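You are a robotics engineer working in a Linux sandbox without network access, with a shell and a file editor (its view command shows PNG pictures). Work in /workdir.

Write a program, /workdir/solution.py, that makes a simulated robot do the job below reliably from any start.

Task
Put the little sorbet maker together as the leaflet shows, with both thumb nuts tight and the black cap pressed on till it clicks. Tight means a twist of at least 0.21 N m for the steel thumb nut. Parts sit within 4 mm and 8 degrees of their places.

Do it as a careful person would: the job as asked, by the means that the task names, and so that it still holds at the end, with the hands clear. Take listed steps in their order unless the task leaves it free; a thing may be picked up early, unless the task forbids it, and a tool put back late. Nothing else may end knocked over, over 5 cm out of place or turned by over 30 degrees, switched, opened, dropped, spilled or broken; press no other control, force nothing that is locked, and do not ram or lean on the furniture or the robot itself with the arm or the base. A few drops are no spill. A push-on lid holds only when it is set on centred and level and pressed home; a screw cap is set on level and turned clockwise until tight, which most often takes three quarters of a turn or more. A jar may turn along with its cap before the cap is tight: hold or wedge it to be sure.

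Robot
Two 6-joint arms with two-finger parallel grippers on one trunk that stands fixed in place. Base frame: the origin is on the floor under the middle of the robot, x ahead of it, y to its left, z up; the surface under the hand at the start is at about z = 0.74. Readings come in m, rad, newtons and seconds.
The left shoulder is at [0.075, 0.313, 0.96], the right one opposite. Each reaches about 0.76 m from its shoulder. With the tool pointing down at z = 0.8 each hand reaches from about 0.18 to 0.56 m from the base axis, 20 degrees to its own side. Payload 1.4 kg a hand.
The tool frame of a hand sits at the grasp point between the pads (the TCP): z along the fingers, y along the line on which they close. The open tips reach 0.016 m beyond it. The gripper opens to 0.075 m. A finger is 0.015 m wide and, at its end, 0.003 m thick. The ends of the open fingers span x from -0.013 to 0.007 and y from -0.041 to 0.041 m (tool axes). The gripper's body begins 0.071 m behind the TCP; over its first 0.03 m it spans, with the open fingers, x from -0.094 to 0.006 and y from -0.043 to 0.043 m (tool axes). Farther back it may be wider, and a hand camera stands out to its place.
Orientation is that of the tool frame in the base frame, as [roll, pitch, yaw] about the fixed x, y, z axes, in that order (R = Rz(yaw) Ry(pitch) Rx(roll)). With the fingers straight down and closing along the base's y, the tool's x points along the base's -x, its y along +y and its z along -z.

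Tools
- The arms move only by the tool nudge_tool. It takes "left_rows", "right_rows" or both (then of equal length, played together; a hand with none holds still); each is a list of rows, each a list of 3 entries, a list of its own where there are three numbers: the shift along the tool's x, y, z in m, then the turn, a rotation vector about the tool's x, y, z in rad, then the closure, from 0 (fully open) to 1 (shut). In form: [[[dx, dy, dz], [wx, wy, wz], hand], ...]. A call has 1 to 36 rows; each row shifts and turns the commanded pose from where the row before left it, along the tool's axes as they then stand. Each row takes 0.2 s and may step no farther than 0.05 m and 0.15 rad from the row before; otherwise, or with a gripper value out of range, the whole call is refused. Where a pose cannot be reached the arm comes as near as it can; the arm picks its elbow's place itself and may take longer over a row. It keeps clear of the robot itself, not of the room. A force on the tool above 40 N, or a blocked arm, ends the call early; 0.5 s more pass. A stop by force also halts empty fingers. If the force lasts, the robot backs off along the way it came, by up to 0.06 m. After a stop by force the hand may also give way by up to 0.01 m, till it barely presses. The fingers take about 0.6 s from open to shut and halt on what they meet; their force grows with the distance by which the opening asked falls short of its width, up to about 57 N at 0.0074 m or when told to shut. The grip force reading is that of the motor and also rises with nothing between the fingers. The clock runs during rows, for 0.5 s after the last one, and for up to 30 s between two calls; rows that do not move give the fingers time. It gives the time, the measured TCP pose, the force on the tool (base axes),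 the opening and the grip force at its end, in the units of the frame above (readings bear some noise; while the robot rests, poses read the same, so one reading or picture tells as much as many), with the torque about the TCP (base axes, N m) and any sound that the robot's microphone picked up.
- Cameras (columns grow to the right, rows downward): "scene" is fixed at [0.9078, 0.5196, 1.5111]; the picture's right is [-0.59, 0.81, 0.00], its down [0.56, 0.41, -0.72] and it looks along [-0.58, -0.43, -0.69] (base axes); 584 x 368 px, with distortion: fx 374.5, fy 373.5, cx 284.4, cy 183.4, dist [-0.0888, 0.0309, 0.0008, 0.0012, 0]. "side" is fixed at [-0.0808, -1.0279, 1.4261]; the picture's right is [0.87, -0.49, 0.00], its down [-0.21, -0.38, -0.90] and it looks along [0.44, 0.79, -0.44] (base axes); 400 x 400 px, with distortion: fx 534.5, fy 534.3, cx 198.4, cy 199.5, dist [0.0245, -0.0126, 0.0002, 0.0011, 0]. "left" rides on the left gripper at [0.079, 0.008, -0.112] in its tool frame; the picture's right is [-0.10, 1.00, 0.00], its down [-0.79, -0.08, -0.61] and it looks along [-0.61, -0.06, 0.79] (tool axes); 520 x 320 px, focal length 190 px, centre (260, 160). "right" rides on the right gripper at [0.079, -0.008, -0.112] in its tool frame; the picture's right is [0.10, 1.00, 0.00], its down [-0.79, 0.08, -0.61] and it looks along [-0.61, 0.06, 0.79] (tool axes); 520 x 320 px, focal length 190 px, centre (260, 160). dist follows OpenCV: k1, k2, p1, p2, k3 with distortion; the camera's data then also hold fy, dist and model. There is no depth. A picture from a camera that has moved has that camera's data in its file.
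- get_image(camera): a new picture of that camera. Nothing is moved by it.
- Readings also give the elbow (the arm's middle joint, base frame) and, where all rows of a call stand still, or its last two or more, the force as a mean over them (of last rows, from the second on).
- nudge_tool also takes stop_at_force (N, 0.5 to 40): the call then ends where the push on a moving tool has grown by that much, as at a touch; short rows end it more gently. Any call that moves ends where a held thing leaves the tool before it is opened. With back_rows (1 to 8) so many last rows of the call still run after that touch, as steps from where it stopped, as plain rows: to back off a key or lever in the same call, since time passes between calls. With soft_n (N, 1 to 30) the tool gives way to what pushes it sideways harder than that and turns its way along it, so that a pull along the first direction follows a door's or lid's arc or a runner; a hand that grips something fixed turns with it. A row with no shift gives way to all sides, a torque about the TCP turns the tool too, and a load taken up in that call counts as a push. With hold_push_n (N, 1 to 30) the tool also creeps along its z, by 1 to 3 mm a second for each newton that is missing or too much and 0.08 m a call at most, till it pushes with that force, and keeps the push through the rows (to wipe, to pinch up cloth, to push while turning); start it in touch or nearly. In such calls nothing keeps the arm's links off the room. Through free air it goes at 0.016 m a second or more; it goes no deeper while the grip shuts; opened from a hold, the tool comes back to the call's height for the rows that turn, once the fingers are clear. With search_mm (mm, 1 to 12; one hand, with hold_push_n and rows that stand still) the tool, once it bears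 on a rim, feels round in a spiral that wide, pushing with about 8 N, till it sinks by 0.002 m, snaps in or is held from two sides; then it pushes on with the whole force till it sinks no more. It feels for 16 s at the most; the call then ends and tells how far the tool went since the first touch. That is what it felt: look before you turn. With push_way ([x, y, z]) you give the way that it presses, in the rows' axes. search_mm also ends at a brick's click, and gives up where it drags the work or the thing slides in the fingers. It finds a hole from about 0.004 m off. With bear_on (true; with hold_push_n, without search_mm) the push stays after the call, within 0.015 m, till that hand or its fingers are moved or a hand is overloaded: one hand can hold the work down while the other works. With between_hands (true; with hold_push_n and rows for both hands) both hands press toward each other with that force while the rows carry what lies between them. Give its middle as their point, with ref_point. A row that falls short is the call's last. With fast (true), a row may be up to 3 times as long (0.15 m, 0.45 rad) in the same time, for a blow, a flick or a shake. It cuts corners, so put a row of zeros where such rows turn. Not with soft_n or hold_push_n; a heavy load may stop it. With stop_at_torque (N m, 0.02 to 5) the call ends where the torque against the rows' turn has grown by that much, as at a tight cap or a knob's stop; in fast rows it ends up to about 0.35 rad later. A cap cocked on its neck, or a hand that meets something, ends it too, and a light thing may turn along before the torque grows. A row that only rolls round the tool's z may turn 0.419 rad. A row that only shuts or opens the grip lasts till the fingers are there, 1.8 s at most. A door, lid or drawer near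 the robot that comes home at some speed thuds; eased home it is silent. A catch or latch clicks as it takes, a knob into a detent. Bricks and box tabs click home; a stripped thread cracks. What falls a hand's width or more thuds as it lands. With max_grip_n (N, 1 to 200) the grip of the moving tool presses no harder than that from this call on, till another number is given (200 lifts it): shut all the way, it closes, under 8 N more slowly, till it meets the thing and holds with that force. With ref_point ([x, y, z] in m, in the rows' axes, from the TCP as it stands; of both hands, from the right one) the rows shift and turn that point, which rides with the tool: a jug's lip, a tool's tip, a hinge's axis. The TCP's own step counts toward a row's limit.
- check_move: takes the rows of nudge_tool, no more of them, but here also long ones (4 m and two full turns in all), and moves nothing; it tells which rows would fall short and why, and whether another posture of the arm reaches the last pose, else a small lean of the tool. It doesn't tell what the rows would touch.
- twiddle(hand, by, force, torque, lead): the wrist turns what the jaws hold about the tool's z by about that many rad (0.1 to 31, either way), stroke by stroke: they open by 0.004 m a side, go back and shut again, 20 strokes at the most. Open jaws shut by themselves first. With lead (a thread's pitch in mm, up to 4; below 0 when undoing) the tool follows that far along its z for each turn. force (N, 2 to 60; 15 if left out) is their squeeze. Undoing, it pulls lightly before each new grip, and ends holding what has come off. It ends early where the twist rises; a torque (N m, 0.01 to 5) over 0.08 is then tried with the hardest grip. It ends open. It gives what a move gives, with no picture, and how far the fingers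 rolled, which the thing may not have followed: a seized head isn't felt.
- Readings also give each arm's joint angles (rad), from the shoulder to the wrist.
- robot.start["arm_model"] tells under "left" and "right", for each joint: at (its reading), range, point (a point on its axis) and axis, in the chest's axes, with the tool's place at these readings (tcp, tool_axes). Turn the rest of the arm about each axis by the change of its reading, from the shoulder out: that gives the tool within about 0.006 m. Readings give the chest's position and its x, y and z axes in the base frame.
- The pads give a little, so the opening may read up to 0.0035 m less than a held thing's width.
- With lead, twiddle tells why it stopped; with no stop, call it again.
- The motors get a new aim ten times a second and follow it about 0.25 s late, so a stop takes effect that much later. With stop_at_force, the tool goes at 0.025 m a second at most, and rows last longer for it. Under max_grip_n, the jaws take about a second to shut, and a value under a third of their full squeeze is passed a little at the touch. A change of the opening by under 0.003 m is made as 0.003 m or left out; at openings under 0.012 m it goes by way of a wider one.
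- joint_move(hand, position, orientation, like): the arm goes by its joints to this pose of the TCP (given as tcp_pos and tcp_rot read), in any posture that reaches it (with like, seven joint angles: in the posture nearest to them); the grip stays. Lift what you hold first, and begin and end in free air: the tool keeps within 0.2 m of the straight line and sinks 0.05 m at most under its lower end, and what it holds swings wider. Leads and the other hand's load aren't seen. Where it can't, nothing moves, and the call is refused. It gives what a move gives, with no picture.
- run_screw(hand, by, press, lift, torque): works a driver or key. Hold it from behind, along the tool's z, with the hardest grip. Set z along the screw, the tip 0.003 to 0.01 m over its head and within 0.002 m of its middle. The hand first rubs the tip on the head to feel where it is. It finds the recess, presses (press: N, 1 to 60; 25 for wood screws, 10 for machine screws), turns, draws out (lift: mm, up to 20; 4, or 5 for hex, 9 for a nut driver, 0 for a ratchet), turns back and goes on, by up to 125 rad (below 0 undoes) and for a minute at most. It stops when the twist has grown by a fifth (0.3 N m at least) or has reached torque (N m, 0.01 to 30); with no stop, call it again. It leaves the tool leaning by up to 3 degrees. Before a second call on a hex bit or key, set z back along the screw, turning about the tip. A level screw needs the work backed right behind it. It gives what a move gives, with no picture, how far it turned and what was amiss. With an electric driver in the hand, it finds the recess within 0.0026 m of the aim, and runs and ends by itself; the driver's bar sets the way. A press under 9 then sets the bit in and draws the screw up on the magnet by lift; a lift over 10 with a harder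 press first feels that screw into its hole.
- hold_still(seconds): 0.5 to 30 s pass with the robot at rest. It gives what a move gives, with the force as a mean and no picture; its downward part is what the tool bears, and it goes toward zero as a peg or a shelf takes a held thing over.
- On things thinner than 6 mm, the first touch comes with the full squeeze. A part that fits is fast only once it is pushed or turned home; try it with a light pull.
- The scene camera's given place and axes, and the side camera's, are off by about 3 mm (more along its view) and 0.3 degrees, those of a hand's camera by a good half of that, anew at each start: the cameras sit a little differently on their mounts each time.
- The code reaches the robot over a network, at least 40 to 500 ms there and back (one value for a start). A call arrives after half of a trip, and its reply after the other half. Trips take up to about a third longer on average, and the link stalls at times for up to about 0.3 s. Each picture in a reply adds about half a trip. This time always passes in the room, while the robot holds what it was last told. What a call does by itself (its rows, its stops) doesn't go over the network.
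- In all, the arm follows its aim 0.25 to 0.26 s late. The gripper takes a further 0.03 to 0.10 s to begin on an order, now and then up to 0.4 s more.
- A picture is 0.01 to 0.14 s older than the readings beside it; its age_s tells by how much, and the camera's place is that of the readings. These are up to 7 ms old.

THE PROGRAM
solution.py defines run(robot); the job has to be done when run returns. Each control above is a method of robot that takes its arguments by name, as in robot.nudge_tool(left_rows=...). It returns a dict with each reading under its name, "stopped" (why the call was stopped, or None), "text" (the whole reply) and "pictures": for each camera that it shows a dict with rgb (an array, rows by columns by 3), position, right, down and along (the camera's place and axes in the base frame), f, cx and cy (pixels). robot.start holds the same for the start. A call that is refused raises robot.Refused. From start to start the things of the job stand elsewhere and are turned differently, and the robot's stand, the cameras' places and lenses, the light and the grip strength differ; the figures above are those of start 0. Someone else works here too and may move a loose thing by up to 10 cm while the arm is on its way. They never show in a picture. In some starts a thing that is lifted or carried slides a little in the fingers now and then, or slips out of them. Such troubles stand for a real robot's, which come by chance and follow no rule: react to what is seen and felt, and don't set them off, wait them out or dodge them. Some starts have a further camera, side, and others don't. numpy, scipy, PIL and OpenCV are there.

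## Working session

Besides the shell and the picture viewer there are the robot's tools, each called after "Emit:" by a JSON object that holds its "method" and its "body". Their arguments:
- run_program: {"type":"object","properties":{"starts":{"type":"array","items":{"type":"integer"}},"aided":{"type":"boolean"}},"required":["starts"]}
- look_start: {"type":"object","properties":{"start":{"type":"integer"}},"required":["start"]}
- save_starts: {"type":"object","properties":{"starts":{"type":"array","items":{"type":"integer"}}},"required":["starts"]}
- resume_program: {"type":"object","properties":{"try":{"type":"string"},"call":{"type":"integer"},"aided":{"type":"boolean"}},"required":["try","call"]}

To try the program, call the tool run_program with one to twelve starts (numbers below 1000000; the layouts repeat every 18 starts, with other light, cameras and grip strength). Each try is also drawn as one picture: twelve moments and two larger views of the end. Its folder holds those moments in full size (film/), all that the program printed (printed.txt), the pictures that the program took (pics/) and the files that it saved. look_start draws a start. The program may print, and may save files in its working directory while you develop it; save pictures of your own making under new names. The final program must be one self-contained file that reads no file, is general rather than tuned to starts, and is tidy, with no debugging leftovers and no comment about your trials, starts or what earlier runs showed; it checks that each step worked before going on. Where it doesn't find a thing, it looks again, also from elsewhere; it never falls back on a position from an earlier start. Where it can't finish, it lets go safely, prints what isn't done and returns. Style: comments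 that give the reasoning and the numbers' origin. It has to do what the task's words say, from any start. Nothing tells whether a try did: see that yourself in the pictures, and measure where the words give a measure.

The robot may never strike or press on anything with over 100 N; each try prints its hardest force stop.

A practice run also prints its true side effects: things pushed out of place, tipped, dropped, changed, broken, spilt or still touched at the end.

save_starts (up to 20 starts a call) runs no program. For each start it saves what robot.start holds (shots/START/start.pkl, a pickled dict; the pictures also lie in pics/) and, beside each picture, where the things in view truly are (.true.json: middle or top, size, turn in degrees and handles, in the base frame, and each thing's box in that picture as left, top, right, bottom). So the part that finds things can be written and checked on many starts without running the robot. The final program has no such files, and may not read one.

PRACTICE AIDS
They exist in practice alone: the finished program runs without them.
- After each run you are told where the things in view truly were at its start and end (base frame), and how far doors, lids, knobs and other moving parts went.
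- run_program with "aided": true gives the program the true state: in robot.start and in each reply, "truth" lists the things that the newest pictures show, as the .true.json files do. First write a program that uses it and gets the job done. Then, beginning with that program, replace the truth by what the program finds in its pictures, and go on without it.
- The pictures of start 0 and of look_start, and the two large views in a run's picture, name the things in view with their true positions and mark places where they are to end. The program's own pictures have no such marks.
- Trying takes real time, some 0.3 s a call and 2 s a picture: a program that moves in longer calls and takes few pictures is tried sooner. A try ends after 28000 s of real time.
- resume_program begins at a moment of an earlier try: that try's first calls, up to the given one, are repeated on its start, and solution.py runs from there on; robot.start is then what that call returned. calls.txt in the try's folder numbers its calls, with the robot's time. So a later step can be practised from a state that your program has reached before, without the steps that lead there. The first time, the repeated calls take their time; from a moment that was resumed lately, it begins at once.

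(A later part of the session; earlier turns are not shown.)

```bash
cd /workdir; cat src/j_scene.py
```

```text
# ----------------------------------------------------------------------------
# The scene: moving about in it, looking at it and keeping track of its things.
# ----------------------------------------------------------------------------
# Postures of the left arm (the right one mirrors them). The survey's were picked so that their pictures cover
# the table and together pin down the arm's errors; the hand stays above everything that can stand there.
MIRROR = {"left": np.ones(6), "right": np.array([-1, 1, 1, 1, -1, -1])}
PARK = np.array([0.95, -0.15, 0.1, 1.2, 0.0, 0.0])
SURVEY = np.array([[-0.05, 0.08, 0.03, 1.38, -0.26, 0.05], [-0.44, 0.17, 0.22, 1.28, 0.86, 0.44],
                   [-0.60, 0.31, 0.04, 1.35, 0.68, 1.42], [-0.55, 0.59, -0.57, 0.98, -0.44, 1.59],
                   [-0.27, -0.47, 0.69, 0.72, 0.39, 1.47], [-0.24, -0.79, 0.28, 1.32, -0.11, 1.43],
                   [-0.18, -0.59, 0.72, 0.73, -0.01, -0.35], [-0.86, 0.73, -0.97, 1.37, 0.21, 0.02],
                   [-0.81, 0.50, -0.44, 1.25, 0.03, -0.63], [-0.76, 0.32, -0.21, 1.28, -0.11, -1.09],
                   [-0.30, -0.14, 0.82, -0.17, -0.79, -1.19], [0.82, 0.38, -0.07, 1.38, -0.67, -1.46]])
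# Before anything is found: as high as the tallest part, and as the leaflets beyond x = 0.52 m.
UNSEEN = Body(Shape("unseen").slab((180, 900), (-800, 800), (700, 945)).slab((520, 900), (-800, 800), (700, 1010)),
              np.eye(4))


# The part of the table on which things may lie (x, y).
AREA = np.array([0.19, -0.6]), np.array([0.66, 0.6])
# A part that seems to lean by less than this (degrees) stands upright; small parts' fits are the least sure.
LEAST_LEAN = {PAIL: 5, CAN: 5, DASHER: 5, LID: 5, BRIDGE: 2, NUT: 8, CAP: 10}


def arm_as_body(arm):
    """What an arm hides from the other hand's camera."""
    frames, cube = arm.frames, grid([1, 1, 1], 1)
    shape = Shape("arm").slab((-82, -6), (-36, 36), (-210, -105)).slab((-6, 108), (-24, 24), (-146, -96))
    for corners in gripper_corners(arm.opening):
        shape.block((corners[:, None] + 1.5 * MM * cube).reshape(-1, 3))
    joints = np.vstack([frames[2:5, :3, 3], apply(frames[4], WRIST_MOTOR[1])])
    for link in itertools.pairwise(apply(inv(frames[6]), joints)):
        shape.block((np.array(link)[:, None] + 0.033 * cube).reshape(-1, 3))
    return Body(shape, frames[6])


def set_upright(body):
    if tilt(body.pose) < LEAST_LEAN.get(body.shape, 0) * DEG:
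        middle = shift(body.shape.middle)
        body.pose = upright((body.pose @ middle)[:3, 3], heading(body.pose)) @ inv(middle)


def slab(centre, reach, top):
    """A square of the table's space in which something may stand."""
    return Body(Shape("slab").slab(*[(-reach / MM, reach / MM)] * 2, (0, top / MM)), shift(*centre[:2], 0))


def top_of(bodies):
    return max(apply(body.pose, body.shape.hull)[:, 2].max() for body in bodies)


def align(view, body, others, reach=0.012):
    """The shift across the line of sight that puts body's edges on those in the picture."""
    sight = unit(apply(body.pose, body.shape.middle) - view.camera[:3, 3])
    right = unit(np.cross(view.camera[:3, 1], sight))
    pose, _ = search([view], body.shape, [body.pose], grid([reach] * 2, 0.7 * MM) @ [right, np.cross(sight, right)], others)
    return pose[:3, 3] - body.position


def register(view, bodies, others=()):
    """Correct a camera's pose by bodies whose places are known; far from the survey's postures it is some mm off."""
    shown = [visible_edges(view, body, [*bodies, *others])[3].sum() for body in bodies]
    if max(shown) > 60:
        view.set_camera(shift(-align(view, bodies[np.argmax(shown)], [*bodies, *others])) @ view.camera)
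    fixed = [Body(body.shape, body.pose, [1e-5] * 6) for body in bodies]
    view.spread = LOOSE_VIEW
    view.set_camera(*fit([view], fixed, others, (4, 3, 2, 1.5, 1), trust=0.1))


class Scene:
    def __init__(self, robot):
        self.robot = robot
        self.arms = [Arm(robot, side) for side in SHOULDER]
        self.rng = np.random.default_rng(0)
        self.things = []
        self.assembled = []         # the pail and what is in it or on it
        self.hazards = [UNSEEN]     # where something may stand that has not been found
        self.last_view = {}

    def other(self, arm):
        return self.arms[arm is self.arms[0]]

    def part(self, shape):
        return next(body for body in self.things if body.shape is shape)

    def but(self, *bodies):
        """All other things, with the held ones where the hands now have them."""
        for arm in self.arms:
            if arm.held:
                arm.held.pose = arm.pose @ arm.grip
        return [body for body in self.things if body not in bodies]

    def room(self, arm, opening=None, without=(), postures=None):
        """The space for arm with the fingers at opening, while the other arm stays or takes these postures."""
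        other = self.other(arm)
        centres, radii = arm_balls(joint_frames(other.side, np.array(postures or [other.q])), hand_balls(other.opening))
        big = radii > 0.01
        return Room(arm, self.but(arm.held, *without) + self.hazards, arm.opening if opening is None else opening,
                    apply(arm.grip, arm.held.shape.skin()) if arm.held and arm.held not in without else None,
                    (centres[:, big].reshape(-1, 3), np.tile(radii[big], len(centres))))

    def full_room(self, arm, opening, without):
        """The space that arm will have once the other one is parked."""
        return self.room(arm, opening, without, [PARK * MIRROR[self.other(arm).side]])

    def ceiling(self):
        """The height of the tallest thing that stands loose."""
        return top_of(self.but(self.part(BENCH), *(arm.held for arm in self.arms)))

    def overhead(self, arm, q):
        """Postures over q in which the hand and its load are above all loose things, the least changed first."""
        room, frames = self.room(arm), arm.true_frames(q, 0.0)
        across = frames[1, :3, 1]
        changes = sorted(itertools.product(range(-5, 6), range(3)), key=lambda change: np.hypot(*change))
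        hands = np.array([moved(frames[6], np.r_[0.06 * back * np.cross(EZ, across), 10 * DEG * lean * across])
                          for lean, back in changes])
        lowest = (apply(hands, room.hand[:, :3])[..., 2] - room.hand[:, 3]).min(1)
        hands[:, 2, 3] += np.maximum(self.ceiling() + 0.02 - lowest, 0)
        postures = arm.solve(hands)
        postures = postures[joint_room(postures) > 0.05]
        return postures[room.gap(postures) > 0.012]

    def go(self, arm, *stops):
        """Go through postures by clear ways; between the inner ones, above all loose things."""
        corners = [arm.goal]
        for k, q in enumerate(stops):
            room = self.room(arm)
            if 0 < k < len(stops) - 1:
                room.bodies.append(slab([0.98, 0], 0.8, self.ceiling()))
            if np.abs(q - corners[-1]).max() > 0.002:
                corners += room.route(corners[-1], q, self.rng)
        stopped = arm.glide(corners[1:])
        if stopped or np.abs(arm.goal - arm.q).max() > 0.08:
            arm.relax()
            raise Trouble(f"the {arm.side} arm did not get where it was sent ({stopped})")
        arm.learn()

    def travel(self, arm, q):
        """Go up, across and down to q, as someone may have moved a thing into any lower way."""
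        self.go(arm, *([*self.overhead(arm, end), end][0] for end in (arm.goal, q)), q)

    def park(self, arm):
        """Take an arm out of the way; with a part in it, the hand stays over the table."""
        q = PARK * MIRROR[arm.side]
        if arm.held:
            q[0] *= 0.1
            q = [*self.overhead(arm, q), q][0]
        if np.abs(arm.goal - q).max() > 0.01:
            self.travel(arm, q)
            arm.resync()

    def look(self, arm):
        view = self.last_view[arm] = View(arm, self.robot.get_image(camera=arm.side)["pictures"][arm.side])
        view.blockers = [arm_as_body(self.other(arm))]
        arm.q = view.q
        return view

    def imagine(self, arm, q):
        """The view that the arm's camera would have in a posture; it has no picture."""
        view = copy.copy(self.last_view[arm])
        view.q, view.colour, view.spread = q, None, VIEW_SPREAD
        view.place(np.zeros(6))
        return view

    def lookouts(self, arm, centre, room, count, farthest=0.36):
        """Views that the arm's camera could have of centre, from postures drawn at random."""
        # The wrist is bent no farther than in the survey, where the calibration holds.
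        q = self.rng.uniform([-1.5, -1.0, -1.0, -0.4, -1.0, -1.7], [1.5, 1.3, 1.2, 1.42, 1.0, 1.7], (30000, 6))
        x, y, z = apply(inv(forward(arm.side, q) @ arm.mount()), centre[None])[:, 0].T
        # The gripper covers the picture's lower middle.
        q = q[(z > 0.13) & (z < farthest) & (np.abs(x) < 0.6 * z) & (y < -0.1 * z) & (y > -0.6 * z)][:500]
        views, blockers = [self.imagine(arm, posture) for posture in q[room.gap(q) > 0.02][:count]], [arm_as_body(self.other(arm))]
        for view in views:
            view.blockers = blockers
        return views

    def shift_with(self, body, pose):
        """Give body a new pose; the pail takes all that is in it along."""
        body.pose = pose
        for each in self.assembled:
            if each.base is body:
                each.pose = pose @ each.expected

    def sighted(self, views, body):
        """Fit a thing anew to close views, if they show enough of it."""
        others = self.but(body)
        pose, _ = search(views, body.shape, [body.pose], grid([0.01, 0.01, 0], 0.5 * MM), others)
        lean = 0.004 if tilt(body.pose) < 0.02 else 0.04
        new = Body(body.shape, pose, [0.003, 0.003, 0.001, lean, lean, 0.08])
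        fit(views, [new], others, trust=0.2)
        print('  sighted', body.shape.name, fmt(difference(new.pose, body.pose)), round(new.score, 2), round(new.seen))  #dbg
        record(views, [new], others)  #dbg
        if new.seen > 12 + 150 * body.shape.size:
            # Few of a large thing's edges fit by chance; of a small one's, up to 40 per cent do.
            if new.score < (0.33 if body.shape in TALL else 0.42):
                body.lost = True
                raise Trouble(f"the {body.shape.name} is not where it was")
            set_upright(new)
            self.shift_with(body, new.pose)

    def approach(self, arm, q, body):
        """Look down from over q, to see that body and the tall things near it are still where they were."""
        options, shown = [*self.overhead(arm, q), q][:20], []
        for posture in options:
            view = self.imagine(arm, posture)
            view.blockers = [Body(arm.held.shape, view.tool @ arm.grip)] if arm.held else []
            shown.append(visible_edges(view, body, self.but(body, arm.held))[3].sum())
        self.travel(arm, options[np.argmax(shown >= 0.6 * np.max(shown))])
        view = self.look(arm)
        self.sighted([view], body)
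        for thing in self.but(body, arm.held, *self.assembled[1:]):
            if thing.shape in TALL and norm(thing.position - body.position) < 0.3:
                self.sighted([view], thing)
        return view

    def look_over(self, low, high, count, views, known):
        """Take count more pictures of a part of the table, each of what the others have shown least."""
        middle = np.r_[(low + high) / 2, TABLE + 0.012]
        cells = middle + grid(np.r_[(high - low) / 2, 0], max(0.02, (high - low).max() / 30))

        def shown(view):
            away = view.camera[:3, 3] - cells
            return in_sight(view, cells, known) * np.sqrt(np.abs(unit(away)[:, 2])) * np.minimum(0.18 / norm(away), 1) ** 2

        for arm in self.arms:
            self.park(arm)
        taken, sight = [], 0.08 + sum(shown(view) for view in views) + np.zeros(len(cells))
        options = [view for arm in self.arms if not arm.held for centre in cells[self.rng.choice(len(cells), 4)]
                   for view in self.lookouts(arm, centre, self.room(arm), 20)]
        gains = [shown(view) for view in options]
        for _ in range(min(count, len(options))):
            # Pictures from nearly the same place add little.
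            fresh = [min([1] + [norm(view.camera[:3, 3] - old.camera[:3, 3]) / 0.12 for old in taken]) for view in options]
            k = np.argmax(np.log1p(gains / sight).sum(1) * fresh)
            sight += gains[k]
            taken.append(options[k])
        for arm in self.arms:
            for view in sorted((view for view in taken if view.arm is arm), key=lambda view: view.q[5]):
                self.park(self.other(arm))
                self.travel(arm, view.q)
                views.append(self.look(arm))
                register(views[-1], known)

    def locate(self, body):
        """Find a thing anew: where it was, then round there, then all over the table."""
        group, shape = self.assembled if body.shape is PAIL else [body], body.shape
        others, centre, views = self.but(*group, *(arm.held for arm in self.arms)), body.position[:2], []
        # What is in the pail hides some of its edges.
        sure = SURE[shape] * (0.85 if len(group) > 1 else 1)

        def seek(middle, reach, count, guess):
            low, high = np.clip([middle - reach, middle + reach], *AREA)
            self.look_over(low, high, count, views, [other for other in others if not other.lost])
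            best = refine(views, shape, guess, others, 0.012, 0.15)
            best.score *= min(1, 0.3 + tinted(views, best))
            if best.score < sure + DOUBT:
                elsewhere = find(Plan(views, *np.clip([low - 0.1, high + 0.1], *AREA)), shape, others)
                best = max(best, elsewhere, key=lambda each: each.score)
            print('  locate', shape.name, reach, fmt(difference(best.pose, body.pose)), round(tilt(best.pose) / DEG), best.score)  #dbg
            record(views, [best], others)  #dbg
            return best

        # Till it is found, the arms keep above all places that it may have been moved to.
        self.hazards = [slab(centre, 0.1 + norm((shape.high - shape.low)[:2]) / 2, min(top_of(group), TABLE + 0.02 + shape.size))]
        try:
            # The more of the table has been seen, the less sure a find needs to be.
            for reach, count, share in ((0.02, 3, 1), (0.13, 4, 0.95), (0.2, 5, 0.9), (1.0, 12, 0.9), (1.0, 12, 0.8)):
                found = seek(centre, reach, count, body.pose)
                if 0.75 * sure < found.score < sure + DOUBT:
                    found = seek(apply(found.pose, shape.middle)[:2], 0.02, 3, found.pose)
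                if found.score > share * sure:
                    set_upright(found)
                    twins = found.pose @ symmetries(shape)
                    self.shift_with(body, min(twins, key=lambda T: norm(difference(T, body.pose)[3:])))
                    body.lost = False
                    return
        finally:
            self.hazards = []
        raise DeadEnd(f"the {shape.name} is nowhere to be seen")

    def survey(self):
        """Calibrate the arms and find the bench and all the parts."""
        for arm in self.arms:
            if arm.pose[2, 3] < 0.99:
                arm.follow(arm.straight(shift(0, 0, 1.0 - arm.pose[2, 3]) @ arm.target))
            self.go(arm, PARK * MIRROR[arm.side])
            arm.resync()
        views = []
        for arm in self.arms:
            for q in SURVEY:
                self.go(arm, q * MIRROR[arm.side])
                views.append(self.look(arm))
            self.go(arm, PARK * MIRROR[arm.side])
        tracks = calibrate(self.arms, views)
        plan, found = Plan(views, *AREA), []
        for shape in (BENCH, PAIL, CAN, LID, DASHER):
            found.append(find(plan, shape, found))
        level(self.arms, views, tracks, [body for body in found if body.score > 0.8 * SURE[body.shape]])
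        self.things, self.hazards, self.assembled = found, [], [found[1]]
        plan = Plan(views, *AREA)
        for shape in (BRIDGE, CRANK, CAP, NUT, NUT):
            self.things.append(find(plan, shape, self.things))
        for body in self.things:
            set_upright(body)
            print(body.shape.name, body.position.round(4), round(heading(body.pose) / DEG), round(tilt(body.pose) / DEG), round(body.score, 2))  #dbg
            body.lost = body.score < SURE[body.shape] and body.shape is not BENCH
        # What cannot be found now may show once the tall parts are out of the way.
        for body in self.things:
            with contextlib.suppress(Trouble, DeadEnd):
                if body.lost:
                    self.locate(body)
```

```bash
cd /workdir; cat src/f_parts.py src/h_find.py
```

```text
# ----------------------------------------------------------------------------
# The parts, measured (mm) by fitting these shapes to close pictures of them.
# Each has its origin under its axis and z up, as it is to sit in the end.
# ----------------------------------------------------------------------------
TABLE = 0.74
STUD_X, STUD_TOP = 98, 197


def pail_shape():
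    pail = Shape("pail", 2.5, folds=2)
    pail.turned([(0, 0), (71, 0), (83, 141), (74, 141), (63, 14), (0, 14)], smooth=[4])
    for radius, z in ((73, 16), (74, 31), (80.5, 106), (81.5, 120)):     # the two hoops
        pail.circle(radius, z)
    pail.turned([(51, 14), (51, 30), (43.3, 30), (43.3, 14)], smooth=[0, 3])    # the ring for the can
    for side in (1, -1):
        pail.box(sorted((80 * side, 113 * side)), 28.5, (159, 172))
        pail.box(sorted((80 * side, 88 * side)), 28, (87, 159))
        pail.turned([(4, 172), (4, STUD_TOP - 0.5), (0, STUD_TOP - 0.5)], at=(STUD_X * side, 0))
    return pail.paint(GREEN, [(x, y, 166) for x in (-106, -87, 87, 106) for y in (-9, 9)])


def dasher_shape():
    dasher = Shape("dasher", folds=2).turned([(5.8, 12), (5.8, 165), (0, 165)], smooth=[0])
    dasher.box(9, 9, (165, 185)).turned([(3.4, 185), (3.4, 196), (0, 196)])
    dasher.box(72, 6, (0, 12)).box(6, 72, (0, 12)).box(48.6, 5.3, (87, 96)).box(5.3, 48.6, (51, 60))
    for side in (1, -1):
        blade = sorted((24.3 * side, 36.1 * side))
        dasher.box(blade, 6.4, (12, 102)).box(6.4, blade, (12, 66))
    return dasher


def bridge_shape():
    bridge = Shape("bridge", 2, folds=2).box(224, 30, (0, 12))
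    for x, radius in ((-STUD_X, 4.9), (0, 7), (STUD_X, 4.9)):
        bridge.circle(radius, 0, (x, 0)).circle(radius, 12, (x, 0))
    return bridge.paint(GREEN, [(x, y, 8) for x in (-80, -55, -25, 25, 55, 80) for y in (-7, 7)])


def crank_shape():
    crank = Shape("crank", 1.2, folds=1).box(24, 24, (0, 18)).box((12, 73.5), 13.7, (11, 17))
    crank.outline(rectangle(10, 10), 0).outline(rectangle(10, 10), 18)
    crank.paint(GREEN, [(-8, 0, 9), (0, 8, 9), (0, -8, 9), (20, 0, 14), (35, 0, 14)])
    crank.paint(RED, [(66, 0, z) for z in (32, 40, 48, 56)])
    return crank.turned([(5.5, 17), (11, 34.5), (11, 57), (6, 66), (0, 66)], at=(66, 0), smooth=[1])


def bench_shape():
    """The fixed board for the small parts, and what stands round it and must be left alone."""
    bench = Shape("bench", 4, folds=1).box((-160, 30), 250, (0, 8))
    for x, y, top in (((-20, 20), (55, 65), 20), ((-20, 20), (-65, -55), 20), ((-82, -42), (-42, -32), 19)):
        bench.box(x, y, (8, top))
    bench.box((-172, -122), (190, 480), (0, 8)).circle(68, 4, (-27, 256)).edge((67, -270, 0), (67, 150, 0))
    # The other kit's roof, column and small parts, and the other leaflets, which lean toward the robot.
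    for x, y, top in (((-97, 43), (186, 326), 36), ((-164, -130), (202, 234), 94), ((-165, -129), (245, 480), 40),
                      ((67, 300), (-750, -272), 268), ((67, 300), (152, 650), 268)):
        bench.slab(x, y, (0, top))
    # Our leaflet leans back.
    bench.block(np.array([(x, y, z) for y in (-272, 152) for x, z in ((67, 0), (255, 268), (300, 268), (300, 0))]) * MM)
    return bench


BENCH, PAIL, DASHER, BRIDGE, CRANK = bench_shape(), pail_shape(), dasher_shape(), bridge_shape(), crank_shape()
BOARD = Shape("board", 2, folds=1).box((-160, 30), 250, (0, 8))
CAN = Shape("can", 2).turned([(0, 0), (42, 0), (42, 135), (40, 135), (40, 4), (0, 4)], smooth=[4])
LID = Shape("lid").turned([(0, 0), (38.5, 0), (38.5, 7), (46, 7), (46, 10.5), (14, 10.5), (14, 27), (6.7, 27),
                           (6.7, 0)], smooth=[2, 8])
NUT = Shape("nut", 1, folds=6).prism(hexagon(25.5), 7, 18).turned([(4, 0), (9, 0), (9, 7)]).circle(4, 18)
CAP = Shape("cap", 1).turned([(0, 0), (10.8, 0), (10.8, 14.5), (9.3, 17), (5.5, 19.2), (0, 20.2)], smooth=[2, 3, 4])
CAP.paint(BLACK, grid([5, 5, 0], 5) + [0, 0, 10])
TALL = PAIL, CAN, DASHER


def level_axes(step, end=180):
    angle = np.arange(0, end, step) * DEG
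    return np.c_[np.cos(angle), np.sin(angle), 0 * angle]


# The can is wider than the gripper opens, so it is taken by its wall. A higher cost marks a less firm hold.
CAN.pinch((41, 0, 124), EX, 2)
DASHER.pinch((0, 0, 154), level_axes(15), 12)
LID.pinch((0, 0, 20), EX, 28)
BRIDGE.pinch((0, 0, 7), EY, 30).pinch((0, 0, 6), EZ, 12, cost=3)
BRIDGE.pinch((0, 0, 10), EY, 30, cost=2).pinch((12, 0, 9), EY, 30, cost=8)
CRANK.pinch((0, 0, 11), EY, 24).pinch((66, 0, 46), level_axes(15), 22, cost=6).pinch((0, 0, 9), EZ, 18, cost=6)
# On the corners that the pictures show of a nut the fingers close to 25 mm and hold flat; on its sides, only to 28.
NUT.pinch((0, 0, 13), EX, 28.9).pinch((0, 0, 13), level_axes(15, 60)[1:], 28.9, cost=3).pinch((0, 0, 9), EX, 28.9, cost=6)
CAP.pinch((0, 0, 10), EX, 22)


# ----------------------------------------------------------------------------
# Finding a part anywhere on the table.
# ----------------------------------------------------------------------------
def resting(shape, step, leans, floors):
    """Poses in all headings (step in degrees), for each lean (pitch, roll) and floor (mm over the table)."""
    poses = []
    for pitch, roll in leans:
        lean = spin(1, pitch * DEG) @ spin(0, roll * DEG)
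        lean = shift(-apply(lean, shape.middle)) @ lean
        folds = (shape.folds or 360) if pitch == roll == 0 else 1
        poses += [upright([0, 0, TABLE + floor * MM - apply(lean, shape.hull)[:, 2].min()], yaw * DEG) @ lean
                  for floor in floors for yaw in np.arange(0, 360 / folds, step)]
    return poses


def likely_poses(shape):
    """The usual poses of a shape, then the rarer ones. Small parts may lie on the board (8 mm) or lean on a rib."""
    if shape is BENCH:
        return [[upright([0, 0, TABLE], yaw * DEG) @ shift(-BOARD.middle * [1, 1, 0]) for yaw in range(-3, 4)]]
    if shape is PAIL:
        return [resting(shape, 3, [(0, 0)], [0])]
    if shape is BRIDGE:
        return [resting(shape, 2, [(0, 0)], [0, 8, 20]) + resting(shape, 2, [(0, 22)], [8]),
                resting(shape, 2, [(0, 22), (3, 0), (0, 90)], [0, 12])]
    if shape is CRANK:
        return [resting(shape, 5, [(8, 0), (16, 0)], [0, 8]) + resting(shape, 5, [(0.1, 0)], [8]), resting(shape, 5, [(0, 88), (0, -88), (-40, 180)], [0, 8])]
    if shape in (NUT, CAP):
        return [resting(shape, 12, [(0, 0)], [0, 8]), resting(shape, 18, [(60, 0), (90, 0), (180, 0)], [-1, 7])]
    return [resting(shape, 6, [(0, 0)], [0]), resting(shape, 4, [(0, 180)] + [(0, roll) for roll in (90, 80)], [0])]


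def merit(views, body, others):
    """How well a fitted body explains the pictures; one that floats or is sunk in the table is no find."""
    floor = apply(body.pose, body.shape.hull)[:, 2].min() - TABLE
    if body.shape in (BENCH, PAIL, CAN, LID, DASHER):
        floor /= 5      # these are found before the table's height is known well
    highest = 0.022 if body.shape in (BRIDGE, CRANK) else 0.011
    misplaced = max(-0.003 - floor, floor - highest, 0) / 0.004
    tint = tinted(best_views(views, body, others, 7), body)
    return body.score * min(1, 0.3 + tint) * np.exp(-misplaced ** 2)


# Over 18 layouts, true finds had a merit above this and false ones one below it.
SURE = {BENCH: 0.48, PAIL: 0.5, CAN: 0.46, DASHER: 0.5, LID: 0.65, BRIDGE: 0.68, CRANK: 0.55, NUT: 0.61, CAP: 0.58}
DOUBT = 0.04


def turned_over(views, shape, place, others):
    """The likeliest few poses of a small part near a place, of all the ways in which it can lie or lean there."""
    leans = [(tip, 0) for tip in range(0, 181, 30)] + [(0, tip) for tip in (30, 60, 90, 120)] * (shape is NUT)
    poses = shift(*apply(place, shape.middle)[:2], 0) @ resting(shape, 20, leans, [4])
    views, shifts = best_views(views, Body(shape, place), others, 6), grid([0.012, 0.012, 0.007], MM)
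    found = sorted((search(views, shape, [pose], shifts, others) for pose in poses), key=lambda each: -each[1])
    return [pose for pose, _ in found[:4]]


def find(plan, shape, others):
    """The body of this shape that the plan's pictures show best, with its merit as its score."""
    def tried(pose, turn=0.0):
        body = refine(plan.views, shape, pose, others, turn=turn)
        body.score = merit(plan.views, body, others) * has_room(shape, body.pose, others)
        return body

    def candidates():
        """Batches of bodies, from the usual and cheap to try to the rare and costly."""
        places = []
        for poses in likely_poses(shape):
            places.append(plan.scan(BOARD if shape is BENCH else shape, poses, others, 2 if shape is PAIL else 6))
            found = sorted(map(tried, places[-1]), key=lambda body: -body.score)
            yield found
            if shape not in (BENCH, PAIL):
                yield [tried(body.pose, 0.2) for body in found[:2]]
        # The plan shows well where a small part lies, but not how.
        middles = []
        for place in itertools.chain(*zip(*places)) if shape in (NUT, CAP) else ():
            if all(norm(apply(place, shape.middle) - old) > 0.008 for old in middles):
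                middles.append(apply(place, shape.middle))
                yield map(tried, turned_over(plan.views, shape, place, others))

    best = Body(shape, shift(0, 0, -1))
    for found in candidates():
        best = max([best, *found], key=lambda body: body.score)
        if best.score > SURE[shape] + DOUBT:
            break
    return best
```

```bash
cd /workdir; cat src/i_grasp.py
```

```text
# ----------------------------------------------------------------------------
# Choosing how to take a part, so that the same hold also lets it be set down.
# ----------------------------------------------------------------------------
# The fingers open by this much more than the part is wide; in tight places by less, at a cost.
SLACK = 0.016
SLACKS = ((SLACK, 0.0), (0.009, 2.0))
LIFT = 0.036    # lifts the fingertips, which reach 16 mm beyond the TCP, 20 mm clear
FLAT = 60 * DEG
ON_FLATS = 26.5 * MM    # a nut is 25 mm wide over its flats and 29 mm over its corners
HARDEST_PRESS = 44      # N; the arm's own flex takes a sixth of it, so the tool stays under the robot's stop at 40 N


def symmetries(shape):
    return spin(2, np.arange(shape.folds or 24) * 2 * np.pi / (shape.folds or 24))


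@functools.cache
def holds(shape):
    """For each pinch: its width, the hand's poses in the part's frame, and their costs."""
    found = []
    for centre, axis, width, cost in shape.pinches:
        across = EZ if abs(axis[2]) < 0.5 else EX
        frames = [make_pose(centre, np.c_[np.cross(y, across), y, across]) for y in (axis, -axis)]
        # The finger narrows to its tip, so the deeper the part sits the better; its middle is at x = -1 mm.
        leans, depths = (a.ravel() for a in np.meshgrid(np.arange(0, 360, 6) * DEG, np.arange(1, 14, 3) * MM))
        hands = np.concatenate([frame @ spin(1, leans) @ shift(np.c_[0 * depths + MM, 0 * depths, -depths])
                                for frame in frames])
        costs = cost + np.tile(depths / 0.008, 2) ** 2
        # Nothing but the pads may touch the part; inside the can they do so with their edges.
        balls, aloft = hand_balls(width + (SLACK if shape is CAN else 0.006)), shift(0, 0, 1)
        free = gap_to([Body(shape, aloft)], apply(aloft @ hands, balls[:, :3]), balls[:, 3]) > 0.002
        found.append((width, hands[free], costs[free]))
    return found


def way_in(hands):
    """The direction from which open fingers come: as upright as it can be along the pads."""
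    y = hands[..., :3, 1]
    return unit(EZ - y * y[..., 2:])


def stance_cost(room, hands, lifts, leeway=0.0):
    """How awkward it is to have the hand at each pose, and lifted from it by each of lifts; inf if it cannot be."""
    costs = np.where((hands[:, 2, 2] < -0.1) & (np.abs(hands[:, 2, 1]) < 0.6), 3 * hands[:, 2, 1] ** 2, np.inf)
    postures = []
    for lift in [np.zeros((len(hands), 3)), *lifts]:
        fine = np.flatnonzero(np.isfinite(costs))
        q = np.zeros((len(hands), 6))
        if len(fine):
            q[fine] = room.arm.solve(shift(np.broadcast_to(lift, (len(hands), 3))[fine]) @ hands[fine])
        spare = joint_room(q)
        costs += np.where(spare > 0.05, (0.1 / np.maximum(spare, 0.05)) ** 2, np.inf) / (1 + len(lifts))
        postures.append(q)
    for q, least in zip(postures, [1.5 * MM] + [4 * MM] * len(lifts)):
        fine = np.flatnonzero(np.isfinite(costs))
        for part in np.array_split(fine, len(fine) // 300 + 1) if len(fine) else ():
            gaps = room.gap(q[part]) + leeway
            costs[part] += np.where(gaps > least, (2 * least / np.maximum(gaps, least)) ** 2, np.inf)
    return costs


@dataclasses.dataclass
class Move:
    """One way to carry a part."""
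    cost: float = np.inf
    arm: Arm = None
    body: Body = None
    width: float = 0.0          # of the part between the fingers
    opening: float = 0.0
    hand: np.ndarray = None     # the hand's pose in the part's frame
    goal: np.ndarray = None     # the pose that the part is to have
    sweep: float = 0.0          # for a nut, how far the hand can turn round it, half of that to either side
    push: np.ndarray = None     # for the cap, the direction in which to press it


def hover_height(body, hands):
    """How far to lift the hand till its fingers are 20 mm clear of the part."""
    return np.maximum(apply(body.pose, body.shape.hull)[:, 2].max() - hands[..., 2, 3], 0) + LIFT


def setting_costs(room, hands, goals, rise):
    """For each hand and goal, the cost of bringing the part there from rise (m) above."""
    return stance_cost(room, (goals @ hands[:, None]).reshape(-1, 4, 4), [rise * EZ]).reshape(len(hands), -1)


def plan_move(arms, room_for, body, pinches, lift, goals, rise, leeway):
    """The least awkward move that takes body by one of the pinches, lifts it by lift (m) and brings it to a goal.

    Where it takes the part, the arm may use up leeway (m) of the room that it usually keeps.
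    """
    best, turns = Move(), symmetries(body.shape)
    for (slack, tight), (width, hands, costs), arm in itertools.product(SLACKS, pinches, arms):
        hands, costs = hands[costs + tight < best.cost], costs[costs + tight < best.cost] + tight
        if len(hands) == 0:
            continue
        room = room_for(arm, width + slack, without=[body])
        taking = (body.pose @ turns @ hands[:, None]).reshape(-1, 4, 4)
        lifts = [way_in(taking) * hover_height(body, taking)[:, None]] + ([lift * EZ] if lift > LIFT else [])
        taking = stance_cost(room, taking, lifts, leeway).reshape(len(hands), -1)
        fine = costs + taking.min(1) < best.cost
        if not fine.any():
            continue
        hands, costs, taking = hands[fine], costs[fine], taking[fine]
        setting = setting_costs(room, hands, goals, rise)
        costs = costs + taking.min(1) + setting.min(1)
        k = costs.argmin()
        if costs[k] < best.cost:
            turn = turns[taking[k].argmin()]
            best = Move(costs[k], arm, body, width, width + slack, turn @ hands[k], goals[setting[k].argmin()] @ inv(turn))
    return best


def stroke_within(sweep):
    """A stroke of whole flats brings the fingers back on flats; a loose nut also turns along by its corners."""
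    return sweep // FLAT * FLAT or sweep


def plan_strokes(arms, room_for, nut, seat):
    """The best hold in which to run a nut down to its seat; short strokes cost more, as more of them are needed."""
    best, (width, hands, costs), step = Move(), holds(NUT)[0], 10 * DEG
    goals, opening = seat @ spin(2, np.arange(36) * step), width + SLACK
    # Fingers that lie nearly level would rub on the bridge.
    costs = costs + (np.arccos(-hands[:, 2, 2]) / (58 * DEG)) ** 4
    for arm in arms:
        low, high = (setting_costs(room_for(arm, opening, without=[nut]), hands, goals, rise) for rise in (0.009, 0.05))
        for steps in (4, 5, 7, 8, 9, 13, 19):
            first = steps // 2
            total = np.mean([np.roll(low, k - first, 1) for k in range(steps + 1)], 0) + 0.2 * high
            total += costs[:, None] + 9 * FLAT / stroke_within(steps * step) + 10 / steps
            k, middle = np.unravel_index(total.argmin(), total.shape)
            if total[k, middle] < best.cost:
                goal = goals[middle] @ spin(2, (first - steps / 2) * step)
                hand = spin(2, heading(goal) - heading(nut.pose)) @ hands[k]
                best = Move(total[k, middle], arm, nut, width, opening, hand, sweep=steps * step)
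    return best


def fingertip(hands):
    """The lower edge of the shut fingers' end (tool frame)."""
    return np.multiply.outer(np.where(hands[..., 2, 0] > 0, FINGER[0, 1], FINGER[0, 2]), EX) + FINGER[0, 0] * EZ


def plan_press(arms, room_for, cap):
    """The best way to press on the cap's top with shut fingers.

    The soft joints need a command far beyond the touch, and the robot counts itself blocked once that is turned
    0.45 rad from the hand. So the posture should bend little; a push that leans away from the shoulder helps.
    """
    best, top = Move(), apply(cap.pose, CAP.high * EZ)
    hands = np.array([spin(2, yaw * DEG) @ spin(1, np.pi - pitch * DEG)
                      for yaw in range(-90, 91, 10) for pitch in range(-12, 61, 4)])
    hands = shift(top + 2 * MM * EZ) @ hands @ shift(-fingertip(hands))
    for arm in arms:
        costs = stance_cost(room_for(arm, 0.0, without=[cap]), hands, [LIFT * EZ])
        away = unit((top - SHOULDER[arm.side]) * [1, 1, 0])
        for hand, cost in zip(hands[np.isfinite(costs)], costs[np.isfinite(costs)]):
            J = jacobian(arm.true_frames(arm.solve(hand), 0.0), top)
            for lean in (0, 0.06, 0.12, 0.2, 0.3):
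                bend = norm(J[3:] @ ((lean * away - EZ) @ J[:3] / STIFFNESS)) * HARDEST_PRESS
                total = 0.3 * cost + (bend / 0.36) ** 6 + (lean / 0.15) ** 2
                if total < best.cost:
                    best = Move(total, arm, cap, hand=inv(cap.pose) @ hand, push=unit(lean * away - EZ))
                    best.bend = bend  #dbg
    return best


def standing(shape):
    """How a shape leans when it stands on the table; the crank's arm sinks till its end touches."""
    return spin(1, (9 if shape is CRANK else 0) * DEG)


def free_spots(shape, lean, bench, others):
    """Lists of poses in which shape can be set down with this lean, one for each of a few handy spots."""
    def beside_board(points):
        return BOARD.distance(apply(inv(bench.pose), points).reshape(-1, 3) * [1, 1, 0] + BOARD.middle * EZ)

    # The table's near edge is 0.265 m before the bench's origin, and its right edge 0.7 m beside it.
    # With its middle 45 mm from them, only the bridge can stick out, and it cannot tip.
    corner = np.maximum(bench.position[:2] - [0.22, 0.655], [0.19, -1])
    places = grid([0.1, 0.45, 0], 0.02) + [corner[0] + 0.1, 0, 0]
    places = places[places[:, 1] > corner[1]]
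    handy = norm(np.c_[places[:, 0] - 0.34, 0.5 * (np.abs(places[:, 1]) - 0.15)])
    lean = shift(-apply(lean, shape.middle)) @ lean
    spare = 0.01 * (shape in TALL)      # a tall part must not come to stand on an edge, even if it has slid
    turns = shift(0, 0, TABLE - apply(lean, shape.hull)[:, 2].min()) @ symmetries(CAN) @ lean
    skin, taken, others = shape.skin(), [], [other for other in others if other is not bench]
    for place in places[np.argsort(handy)]:
        if all(norm(place - old) > 0.06 for old in taken):
            # It has to stand wholly on the board or wholly off it.
            on_board = beside_board(place)[0] <= 0
            poses = shift(place + on_board * BOARD.high * EZ) @ turns
            points = apply(poses, skin)
            edge = beside_board(points).reshape(len(poses), -1)
            free = ((edge <= 0) if on_board else (edge > 0.01 + spare)).all(1)
            free &= gap_to(others, points, 0.0, table=False) > 0.015 + spare
            # Seen from 31 mm over the board, only what stands on it or round it comes nearer than 30 mm.
            points[..., 2] = TABLE + 0.039
            free &= gap_to([bench], points, 0.0, table=False) > 0.03
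            if free.mean() >= 0.1:
                taken.append(place)
                yield poses[free]
```

```bash
cd /workdir; cat src/g_fit.py
```

```text
# ----------------------------------------------------------------------------
# Fitting shapes to pictures. Most parts are bright steel that mirrors the room,
# so only edges count, whichever side of them is the lighter.
# ----------------------------------------------------------------------------
def edge_offsets(view, pixels, normals, reach):
    """For each point the likeliest edge across it: its offset (px) and strength (0 to 1)."""
    steps = np.arange(-np.ceil(2.5 * reach + 1.5), np.ceil(2.5 * reach + 1.5) + 0.1, 0.5)
    sideways = np.array([-1.0, 0, 1])[:, None, None, None] * (normals[:, ::-1] * [1, -1])[:, None]
    profile = sample(view.colour, pixels[:, None] + steps[:, None] * normals[:, None] + sideways).mean(0)
    slope, steps = norm(profile[:, 2:] - profile[:, :-2]), steps[2:-2]
    before, middle, after = slope[:, :-2], slope[:, 1:-1], slope[:, 2:]
    strength = middle ** 2 / (middle ** 2 + view.faint ** 2) * ((middle > before) & (middle >= after))
    # A strong edge has a weak halo beside it, which must not be taken for one.
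    strength *= np.minimum(1, 2 * middle / (maximum_filter1d(middle, 11, axis=1) + 1e-6)) ** 2
    pick = np.arange(len(pixels)), (strength * np.exp(-0.5 * (steps / reach) ** 2)).argmax(1)
    fine = 0.25 * (after - before)[pick] / np.maximum((2 * middle - before - after)[pick], 1e-6)
    return steps[pick[1]] + np.clip(fine, -0.25, 0.25), strength[pick]


def edge_equations(views, bodies, others, reach):
    """Normal equations for the poses of the cameras and then of the bodies.

    Each body gets a score (the share of its edges that is seen where it should
    be) and the number of its edge points in sight.
    """
    size = 6 * (len(views) + len(bodies))
    H, g = np.zeros((size, size)), np.zeros(size)
    for i, body in enumerate(bodies, len(views)):
        found = body.seen = 0.0
        for k, view in enumerate(views):
            points, pixels, normals, weights = visible_edges(view, body, [b for b in (*bodies, *others) if b is not body])
            if len(points) == 0:
                continue
            # A view that is only planned has no picture; it is taken to show what it should.
            planned = view.colour is None
            offset, strength = (0 * weights, 0.7) if planned else edge_offsets(view, pixels, normals, reach)
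            found += weights @ (strength * np.exp(-0.5 * (offset / 0.7) ** 2))
            body.seen += weights.sum()
            weights = weights * strength / (1 + (offset / reach) ** 2) ** 2 / (0.5 * reach) ** 2
            by_point = (normals[:, None] @ view.by_point(points))[:, 0]
            J = np.c_[-by_point, -np.cross(points - view.camera[:3, 3], by_point),
                      by_point, np.cross(points - body.position, by_point)]
            index = np.r_[6 * k:6 * k + 6, 6 * i:6 * i + 6]
            H[np.ix_(index, index)] += J.T * weights @ J
            g[index] -= J.T @ (weights * offset)
        body.score = found / (body.seen + 3)
    return H, g


def prior_equations(views, bodies, rests):
    """Normal equations that hold the cameras and the bodies to where they are expected."""
    J, misses = np.eye(6 * (len(views) + len(bodies))), list(rests)
    for i, body in enumerate(bodies, len(views)):
        misses.append(difference(body.pose, body.base.pose @ body.expected if body.base else body.expected))
        if body.base:
            k = len(views) + bodies.index(body.base)
            J[6 * i:6 * i + 6, 6 * k:6 * k + 6] = -carried(body.position - body.base.position)
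    weighted = J.T / np.concatenate([item.spread for item in (*views, *bodies)]) ** 2
    return weighted @ J, weighted @ np.concatenate(misses)


def fit(views, bodies, others=(), reaches=(3, 2, 1.5, 1, 1, 0.8), trust=1.0):
    """Move the bodies till their edges, which count by trust, lie on those in the pictures.

    The cameras may give a little too; returns their poses.
    """
    rests = np.zeros((len(views), 6))
    for reach in reaches:
        (H, g), (stiffness, pull) = edge_equations(views, bodies, others, reach), prior_equations(views, bodies, rests)
        steps = -np.linalg.solve(trust * H + stiffness, trust * g + pull).reshape(-1, 6)
        rests += steps[:len(views)]
        for view, rest in zip(views, rests):
            view.place(view.rest + rest)
        for body, step in zip(bodies, steps[len(views):]):
            body.pose = moved(body.pose, step)
    cameras = [view.camera for view in views]
    for view in views:
        view.place(view.rest)
    return cameras


def edge_field(colour, faint):
    """Edge strength times (cos, sin) of twice the edge normal's angle; clutter averages out in it."""
    gx, gy = (cv2.Sobel(colour, cv2.CV_32F, *order, scale=1 / 8) for order in ((1, 0), (0, 1)))
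    xx, yy, xy = (cv2.transform(product, np.ones((1, 3))) for product in (gx * gx, gy * gy, gx * gy))
    return np.dstack([xx - yy, 2 * xy]) / (cv2.dilate(xx + yy, np.ones((3, 3))) + faint ** 2)[..., None]


def doubled(normals):
    return np.c_[normals[:, 0] ** 2 - normals[:, 1] ** 2, 2 * normals[:, 0] * normals[:, 1]]


def search(views, shape, poses, shifts, others=()):
    """Try each pose with each shift (base axes); returns the best pose and its score."""
    scores = np.zeros((len(poses), len(shifts)))
    for score, pose in zip(scores, poses):
        total = 3.0
        for view in views:
            points, pixels, normals, weights = visible_edges(view, Body(shape, pose), others)
            if len(points) < 5:
                continue
            # Over a small range the outline only moves in the picture, so one map serves all shifts.
            middle = points.mean(0)
            moves = view.project(middle + shifts)[0] - view.project(middle)[0]
            margin = min(int(np.abs(moves).max()) + 2, 60)
            low = np.floor(pixels.min(0)).astype(int)
            template = np.zeros((*(pixels.max(0) - low + 2).astype(int)[::-1], 2), np.float32)
            np.add.at(template, tuple(np.round(pixels - low).astype(int).T[::-1]), weights[:, None] * doubled(normals))
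            size = np.array(template.shape[1::-1]) + 2 * margin
            window = cv2.warpAffine(view.field, np.c_[np.eye(2), margin - low], size, flags=cv2.INTER_NEAREST)
            score += sample(cv2.matchTemplate(window, template, cv2.TM_CCORR), moves + margin)
            total += weights.sum()
        score /= total
    i, k = np.unravel_index(scores.argmax(), scores.shape)
    return shift(shifts[k]) @ poses[i], scores[i, k]


def reconsider(views, body, guesses, others):
    """One of many poses near body's, if the pictures clearly favour it; else None."""
    scores = np.zeros(len(guesses))
    for view in views:
        points, _, normals, weights = visible_edges(view, body, others)
        every = len(points) // 150 + 1
        points, signs = apply(inv(body.pose), points[::every]), (every * weights[:, None] * doubled(normals))[::every]
        for part in np.array_split(np.arange(len(guesses)), len(guesses) // 1000 + 1):
            scores[part] += (sample(view.field, view.project(apply(guesses[part], points))[0]) * signs).sum((1, 2))
    old, new = (Body(body.shape, pose, [0.0012] * 3 + [0.015] * 3) for pose in (body.pose, guesses[scores.argmax()]))
    for each in (old, new):
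        fit(views, [each], others, trust=0.2)
    print('  reconsider', fmt(difference(old.pose, body.pose)), round(old.score, 2), fmt(difference(new.pose, body.pose)), round(new.score, 2), round(new.seen))  #dbg
    return new.pose if new.score > old.score + 0.03 + 0.5 / np.sqrt(new.seen + 1) else None


def slides(shape):
    """Ways in which a part can slide between the pads (tool frame), a millimetre apart."""
    x, z, turn = grid([0.008, 0.008, 0.12 * shape.size], MM).T
    return shift(np.c_[x, 0 * x, z]) @ spin(1, turn / shape.size)


class Plan:
    """The pictures laid over each other on level planes. An edge shows sharply only at its true height."""
    CELL, LAYER = 2 * MM, 3 * MM
    BORDER = 65     # empty cells all round, for shapes that stick out of the plan

    def __init__(self, views, low, high):
        self.views, self.layers = views, {}
        self.low, self.size = np.array(low), np.ceil((np.array(high) - low) / self.CELL).astype(int)

    def layer(self, k):
        """At the height k * LAYER, maps (per cent) of level edges in 4 directions, of upright edges and of the tints.

        An edge that runs square to a map's direction counts below zero in it.
        """
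        if k in self.layers:
            return self.layers[k]
        size, corner = self.size, np.r_[self.low, k * self.LAYER]
        total, count = np.zeros((6, *size[::-1]), np.float32), np.zeros(size[::-1], np.float32)
        for view in self.views:
            away = corner - view.camera[:3, 3]
            x, y = np.meshgrid(*(np.float32(away[i] + self.CELL * np.arange(size[i])) for i in (0, 1)), sparse=True)
            R = view.camera[:3, :3]
            lens = np.array([[view.f, 0, view.centre[0]], [0, view.f, view.centre[1]], [0, 0, 1]])
            warp = lens @ R.T @ np.c_[self.CELL * EX, self.CELL * EY, away]
            colour, tints, clear = (cv2.warpPerspective(image, warp, size, flags=cv2.WARP_INVERSE_MAP | cv2.INTER_LINEAR)
                                    for image in (view.colour, view.tints, view.clear))
            # Steep views from near count most; what lies behind the camera does not count.
            squared, height = x * x + y * y + np.float32(1e-4), float(max(-away[2], 1e-3))
            weight = height / (squared + (height ** 2 + 0.01)) ** 1.5 * (clear > 252)
            weight *= float(R[0, 2]) * x + float(R[1, 2]) * y > 0.03 + height * R[2, 2]
            cos, sin = np.moveaxis(edge_field(colour, view.faint), 2, 0) * weight
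            # An upright edge points away from the spot under the camera.
            total[:3] += [cos, sin, ((y * y - x * x) * cos - 2 * x * y * sin) / squared]
            total[3:] += np.moveaxis(tints, 2, 0) * (weight / 255)
            count += weight
        cos, sin, *others = (cv2.GaussianBlur(100 * t / (count + 3), (0, 0), 0.7) for t in total)
        maps = np.int8(np.round([cos, 0.707 * (cos + sin), sin, 0.707 * (sin - cos), *others]))
        self.layers[k] = np.pad(maps, ((0, 0), (self.BORDER,) * 2, (self.BORDER,) * 2))
        return self.layers[k]

    def scan(self, shape, poses, others, count):
        """Slide the poses (given at x = y = 0) over the plan; returns the likeliest few free places."""
        best, which = np.zeros(self.size[::-1], np.float32), np.zeros(self.size[::-1], int)
        for i, pose in enumerate(poses):
            eye = apply(inv(pose), pose[:3, 3] + [-0.4, 0, 1])
            points, tangents = shape.edges_from(eye)
            keep = ~shape.hides(eye, points)
            points, tangents = points[keep], tangents[keep] @ pose[:3, :3].T
            # Directions 4 to 7 are square to 0 to 3; then come upright edges and the tints.
            steep = np.abs(tangents[:, 2]) > 0.8
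            maps = np.where(steep, 8, np.round(np.arctan2(tangents[:, 0], -tangents[:, 1]) / np.pi * 8).astype(int) % 8)
            # Signs of each kind must show, or any straight line on the table would pass for a part.
            kinds = [(points[own], maps[own], own.mean() ** 0.5)
                     for own in (steep, ~steep & ((maps + 2) % 8 < 4), ~steep & ((maps + 2) % 8 >= 4)) if own.any()]
            kinds += [(spots, np.full(len(spots), 9 + tint), 0.4) for tint, spots in shape.spots.items()]
            score = 0
            for points, maps, weight in kinds:
                picks = np.unique(np.linspace(0, len(points) - 1, 60).astype(int))
                cells = np.round(apply(pose, points[picks]) / [self.CELL, self.CELL, self.LAYER]).astype(int)
                total = np.zeros(self.size[::-1], np.int16)
                for (x, y, k), m in zip(cells + [self.BORDER, self.BORDER, 0], maps[picks]):
                    window = self.layer(k)[m - 4 * (m >= 4), y:y + self.size[1], x:x + self.size[0]]
                    (np.subtract if 4 <= m < 8 else np.add)(total, window, out=total)
                score = score + weight * cv2.log(np.maximum(total, 0) / np.float32(100 * len(picks)) + np.float32(0.03))
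            score = np.exp(score / sum(weight for *_, weight in kinds))
            which[score > best] = i
            best = np.maximum(best, score)
        y, x = np.nonzero(best == cv2.dilate(best, np.ones((9, 9))))
        places = (shift(*(self.low + self.CELL * np.array([x[k], y[k]])), 0) @ poses[which[y[k], x[k]]]
                  for k in np.argsort(-best[y, x])[:500])
        return list(itertools.islice((pose for pose in places if has_room(shape, pose, others)), count))


def has_room(shape, pose, others):
    """Whether a shape's middle keeps out of the other things."""
    core = apply(pose, shape.hull.mean(0)) + grid([4 * MM, 4 * MM, 0], 4 * MM)
    return all(other.shape.distance(apply(inv(other.pose), core)).min() > 1.5 * MM for other in others)


def tinted(views, body):
    """How well the tint that shows least is seen where the body should have it (0 to 1)."""
    shares = [1.0]
    for tint, spots in body.shape.spots.items():
        pixels = [view.project(apply(body.pose, spots))[0] for view in views]
        clear = np.array([sample(view.clear, p) for view, p in zip(views, pixels)]) / 255
        seen = np.array([sample(view.tints, p)[:, tint] for view, p in zip(views, pixels)]) / 255
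        shares.append((clear * seen).sum() / (clear.sum() + 0.1))
    return min(shares)


def best_views(views, body, others, count):
    """The views that show most of a body."""
    shown = [visible_edges(view, body, others)[3].sum() for view in views]
    return [views[k] for k in np.argsort(shown)[::-1][:count] if shown[k] > 3]


def refine(views, shape, pose, others, reach=0.006, turn=0.0):
    """The body that fits best within about reach (m) and turn (rad) of pose."""
    views = best_views(views, Body(shape, pose), others, 7)
    middle = shift(shape.middle)
    turns = grid([turn, turn, turn * (shape.folds > 0)], max(turn, 1e-3))
    poses = [pose @ moved(middle, np.r_[0, 0, 0, t]) @ inv(middle) for t in turns]
    pose, _ = search(views, shape, poses, grid([reach] * 3, max(reach / 8, MM)), others)
    body = Body(shape, pose, [0.004] * 3 + [0.1] * 3)
    fit(views, [body], others)
    return body
```

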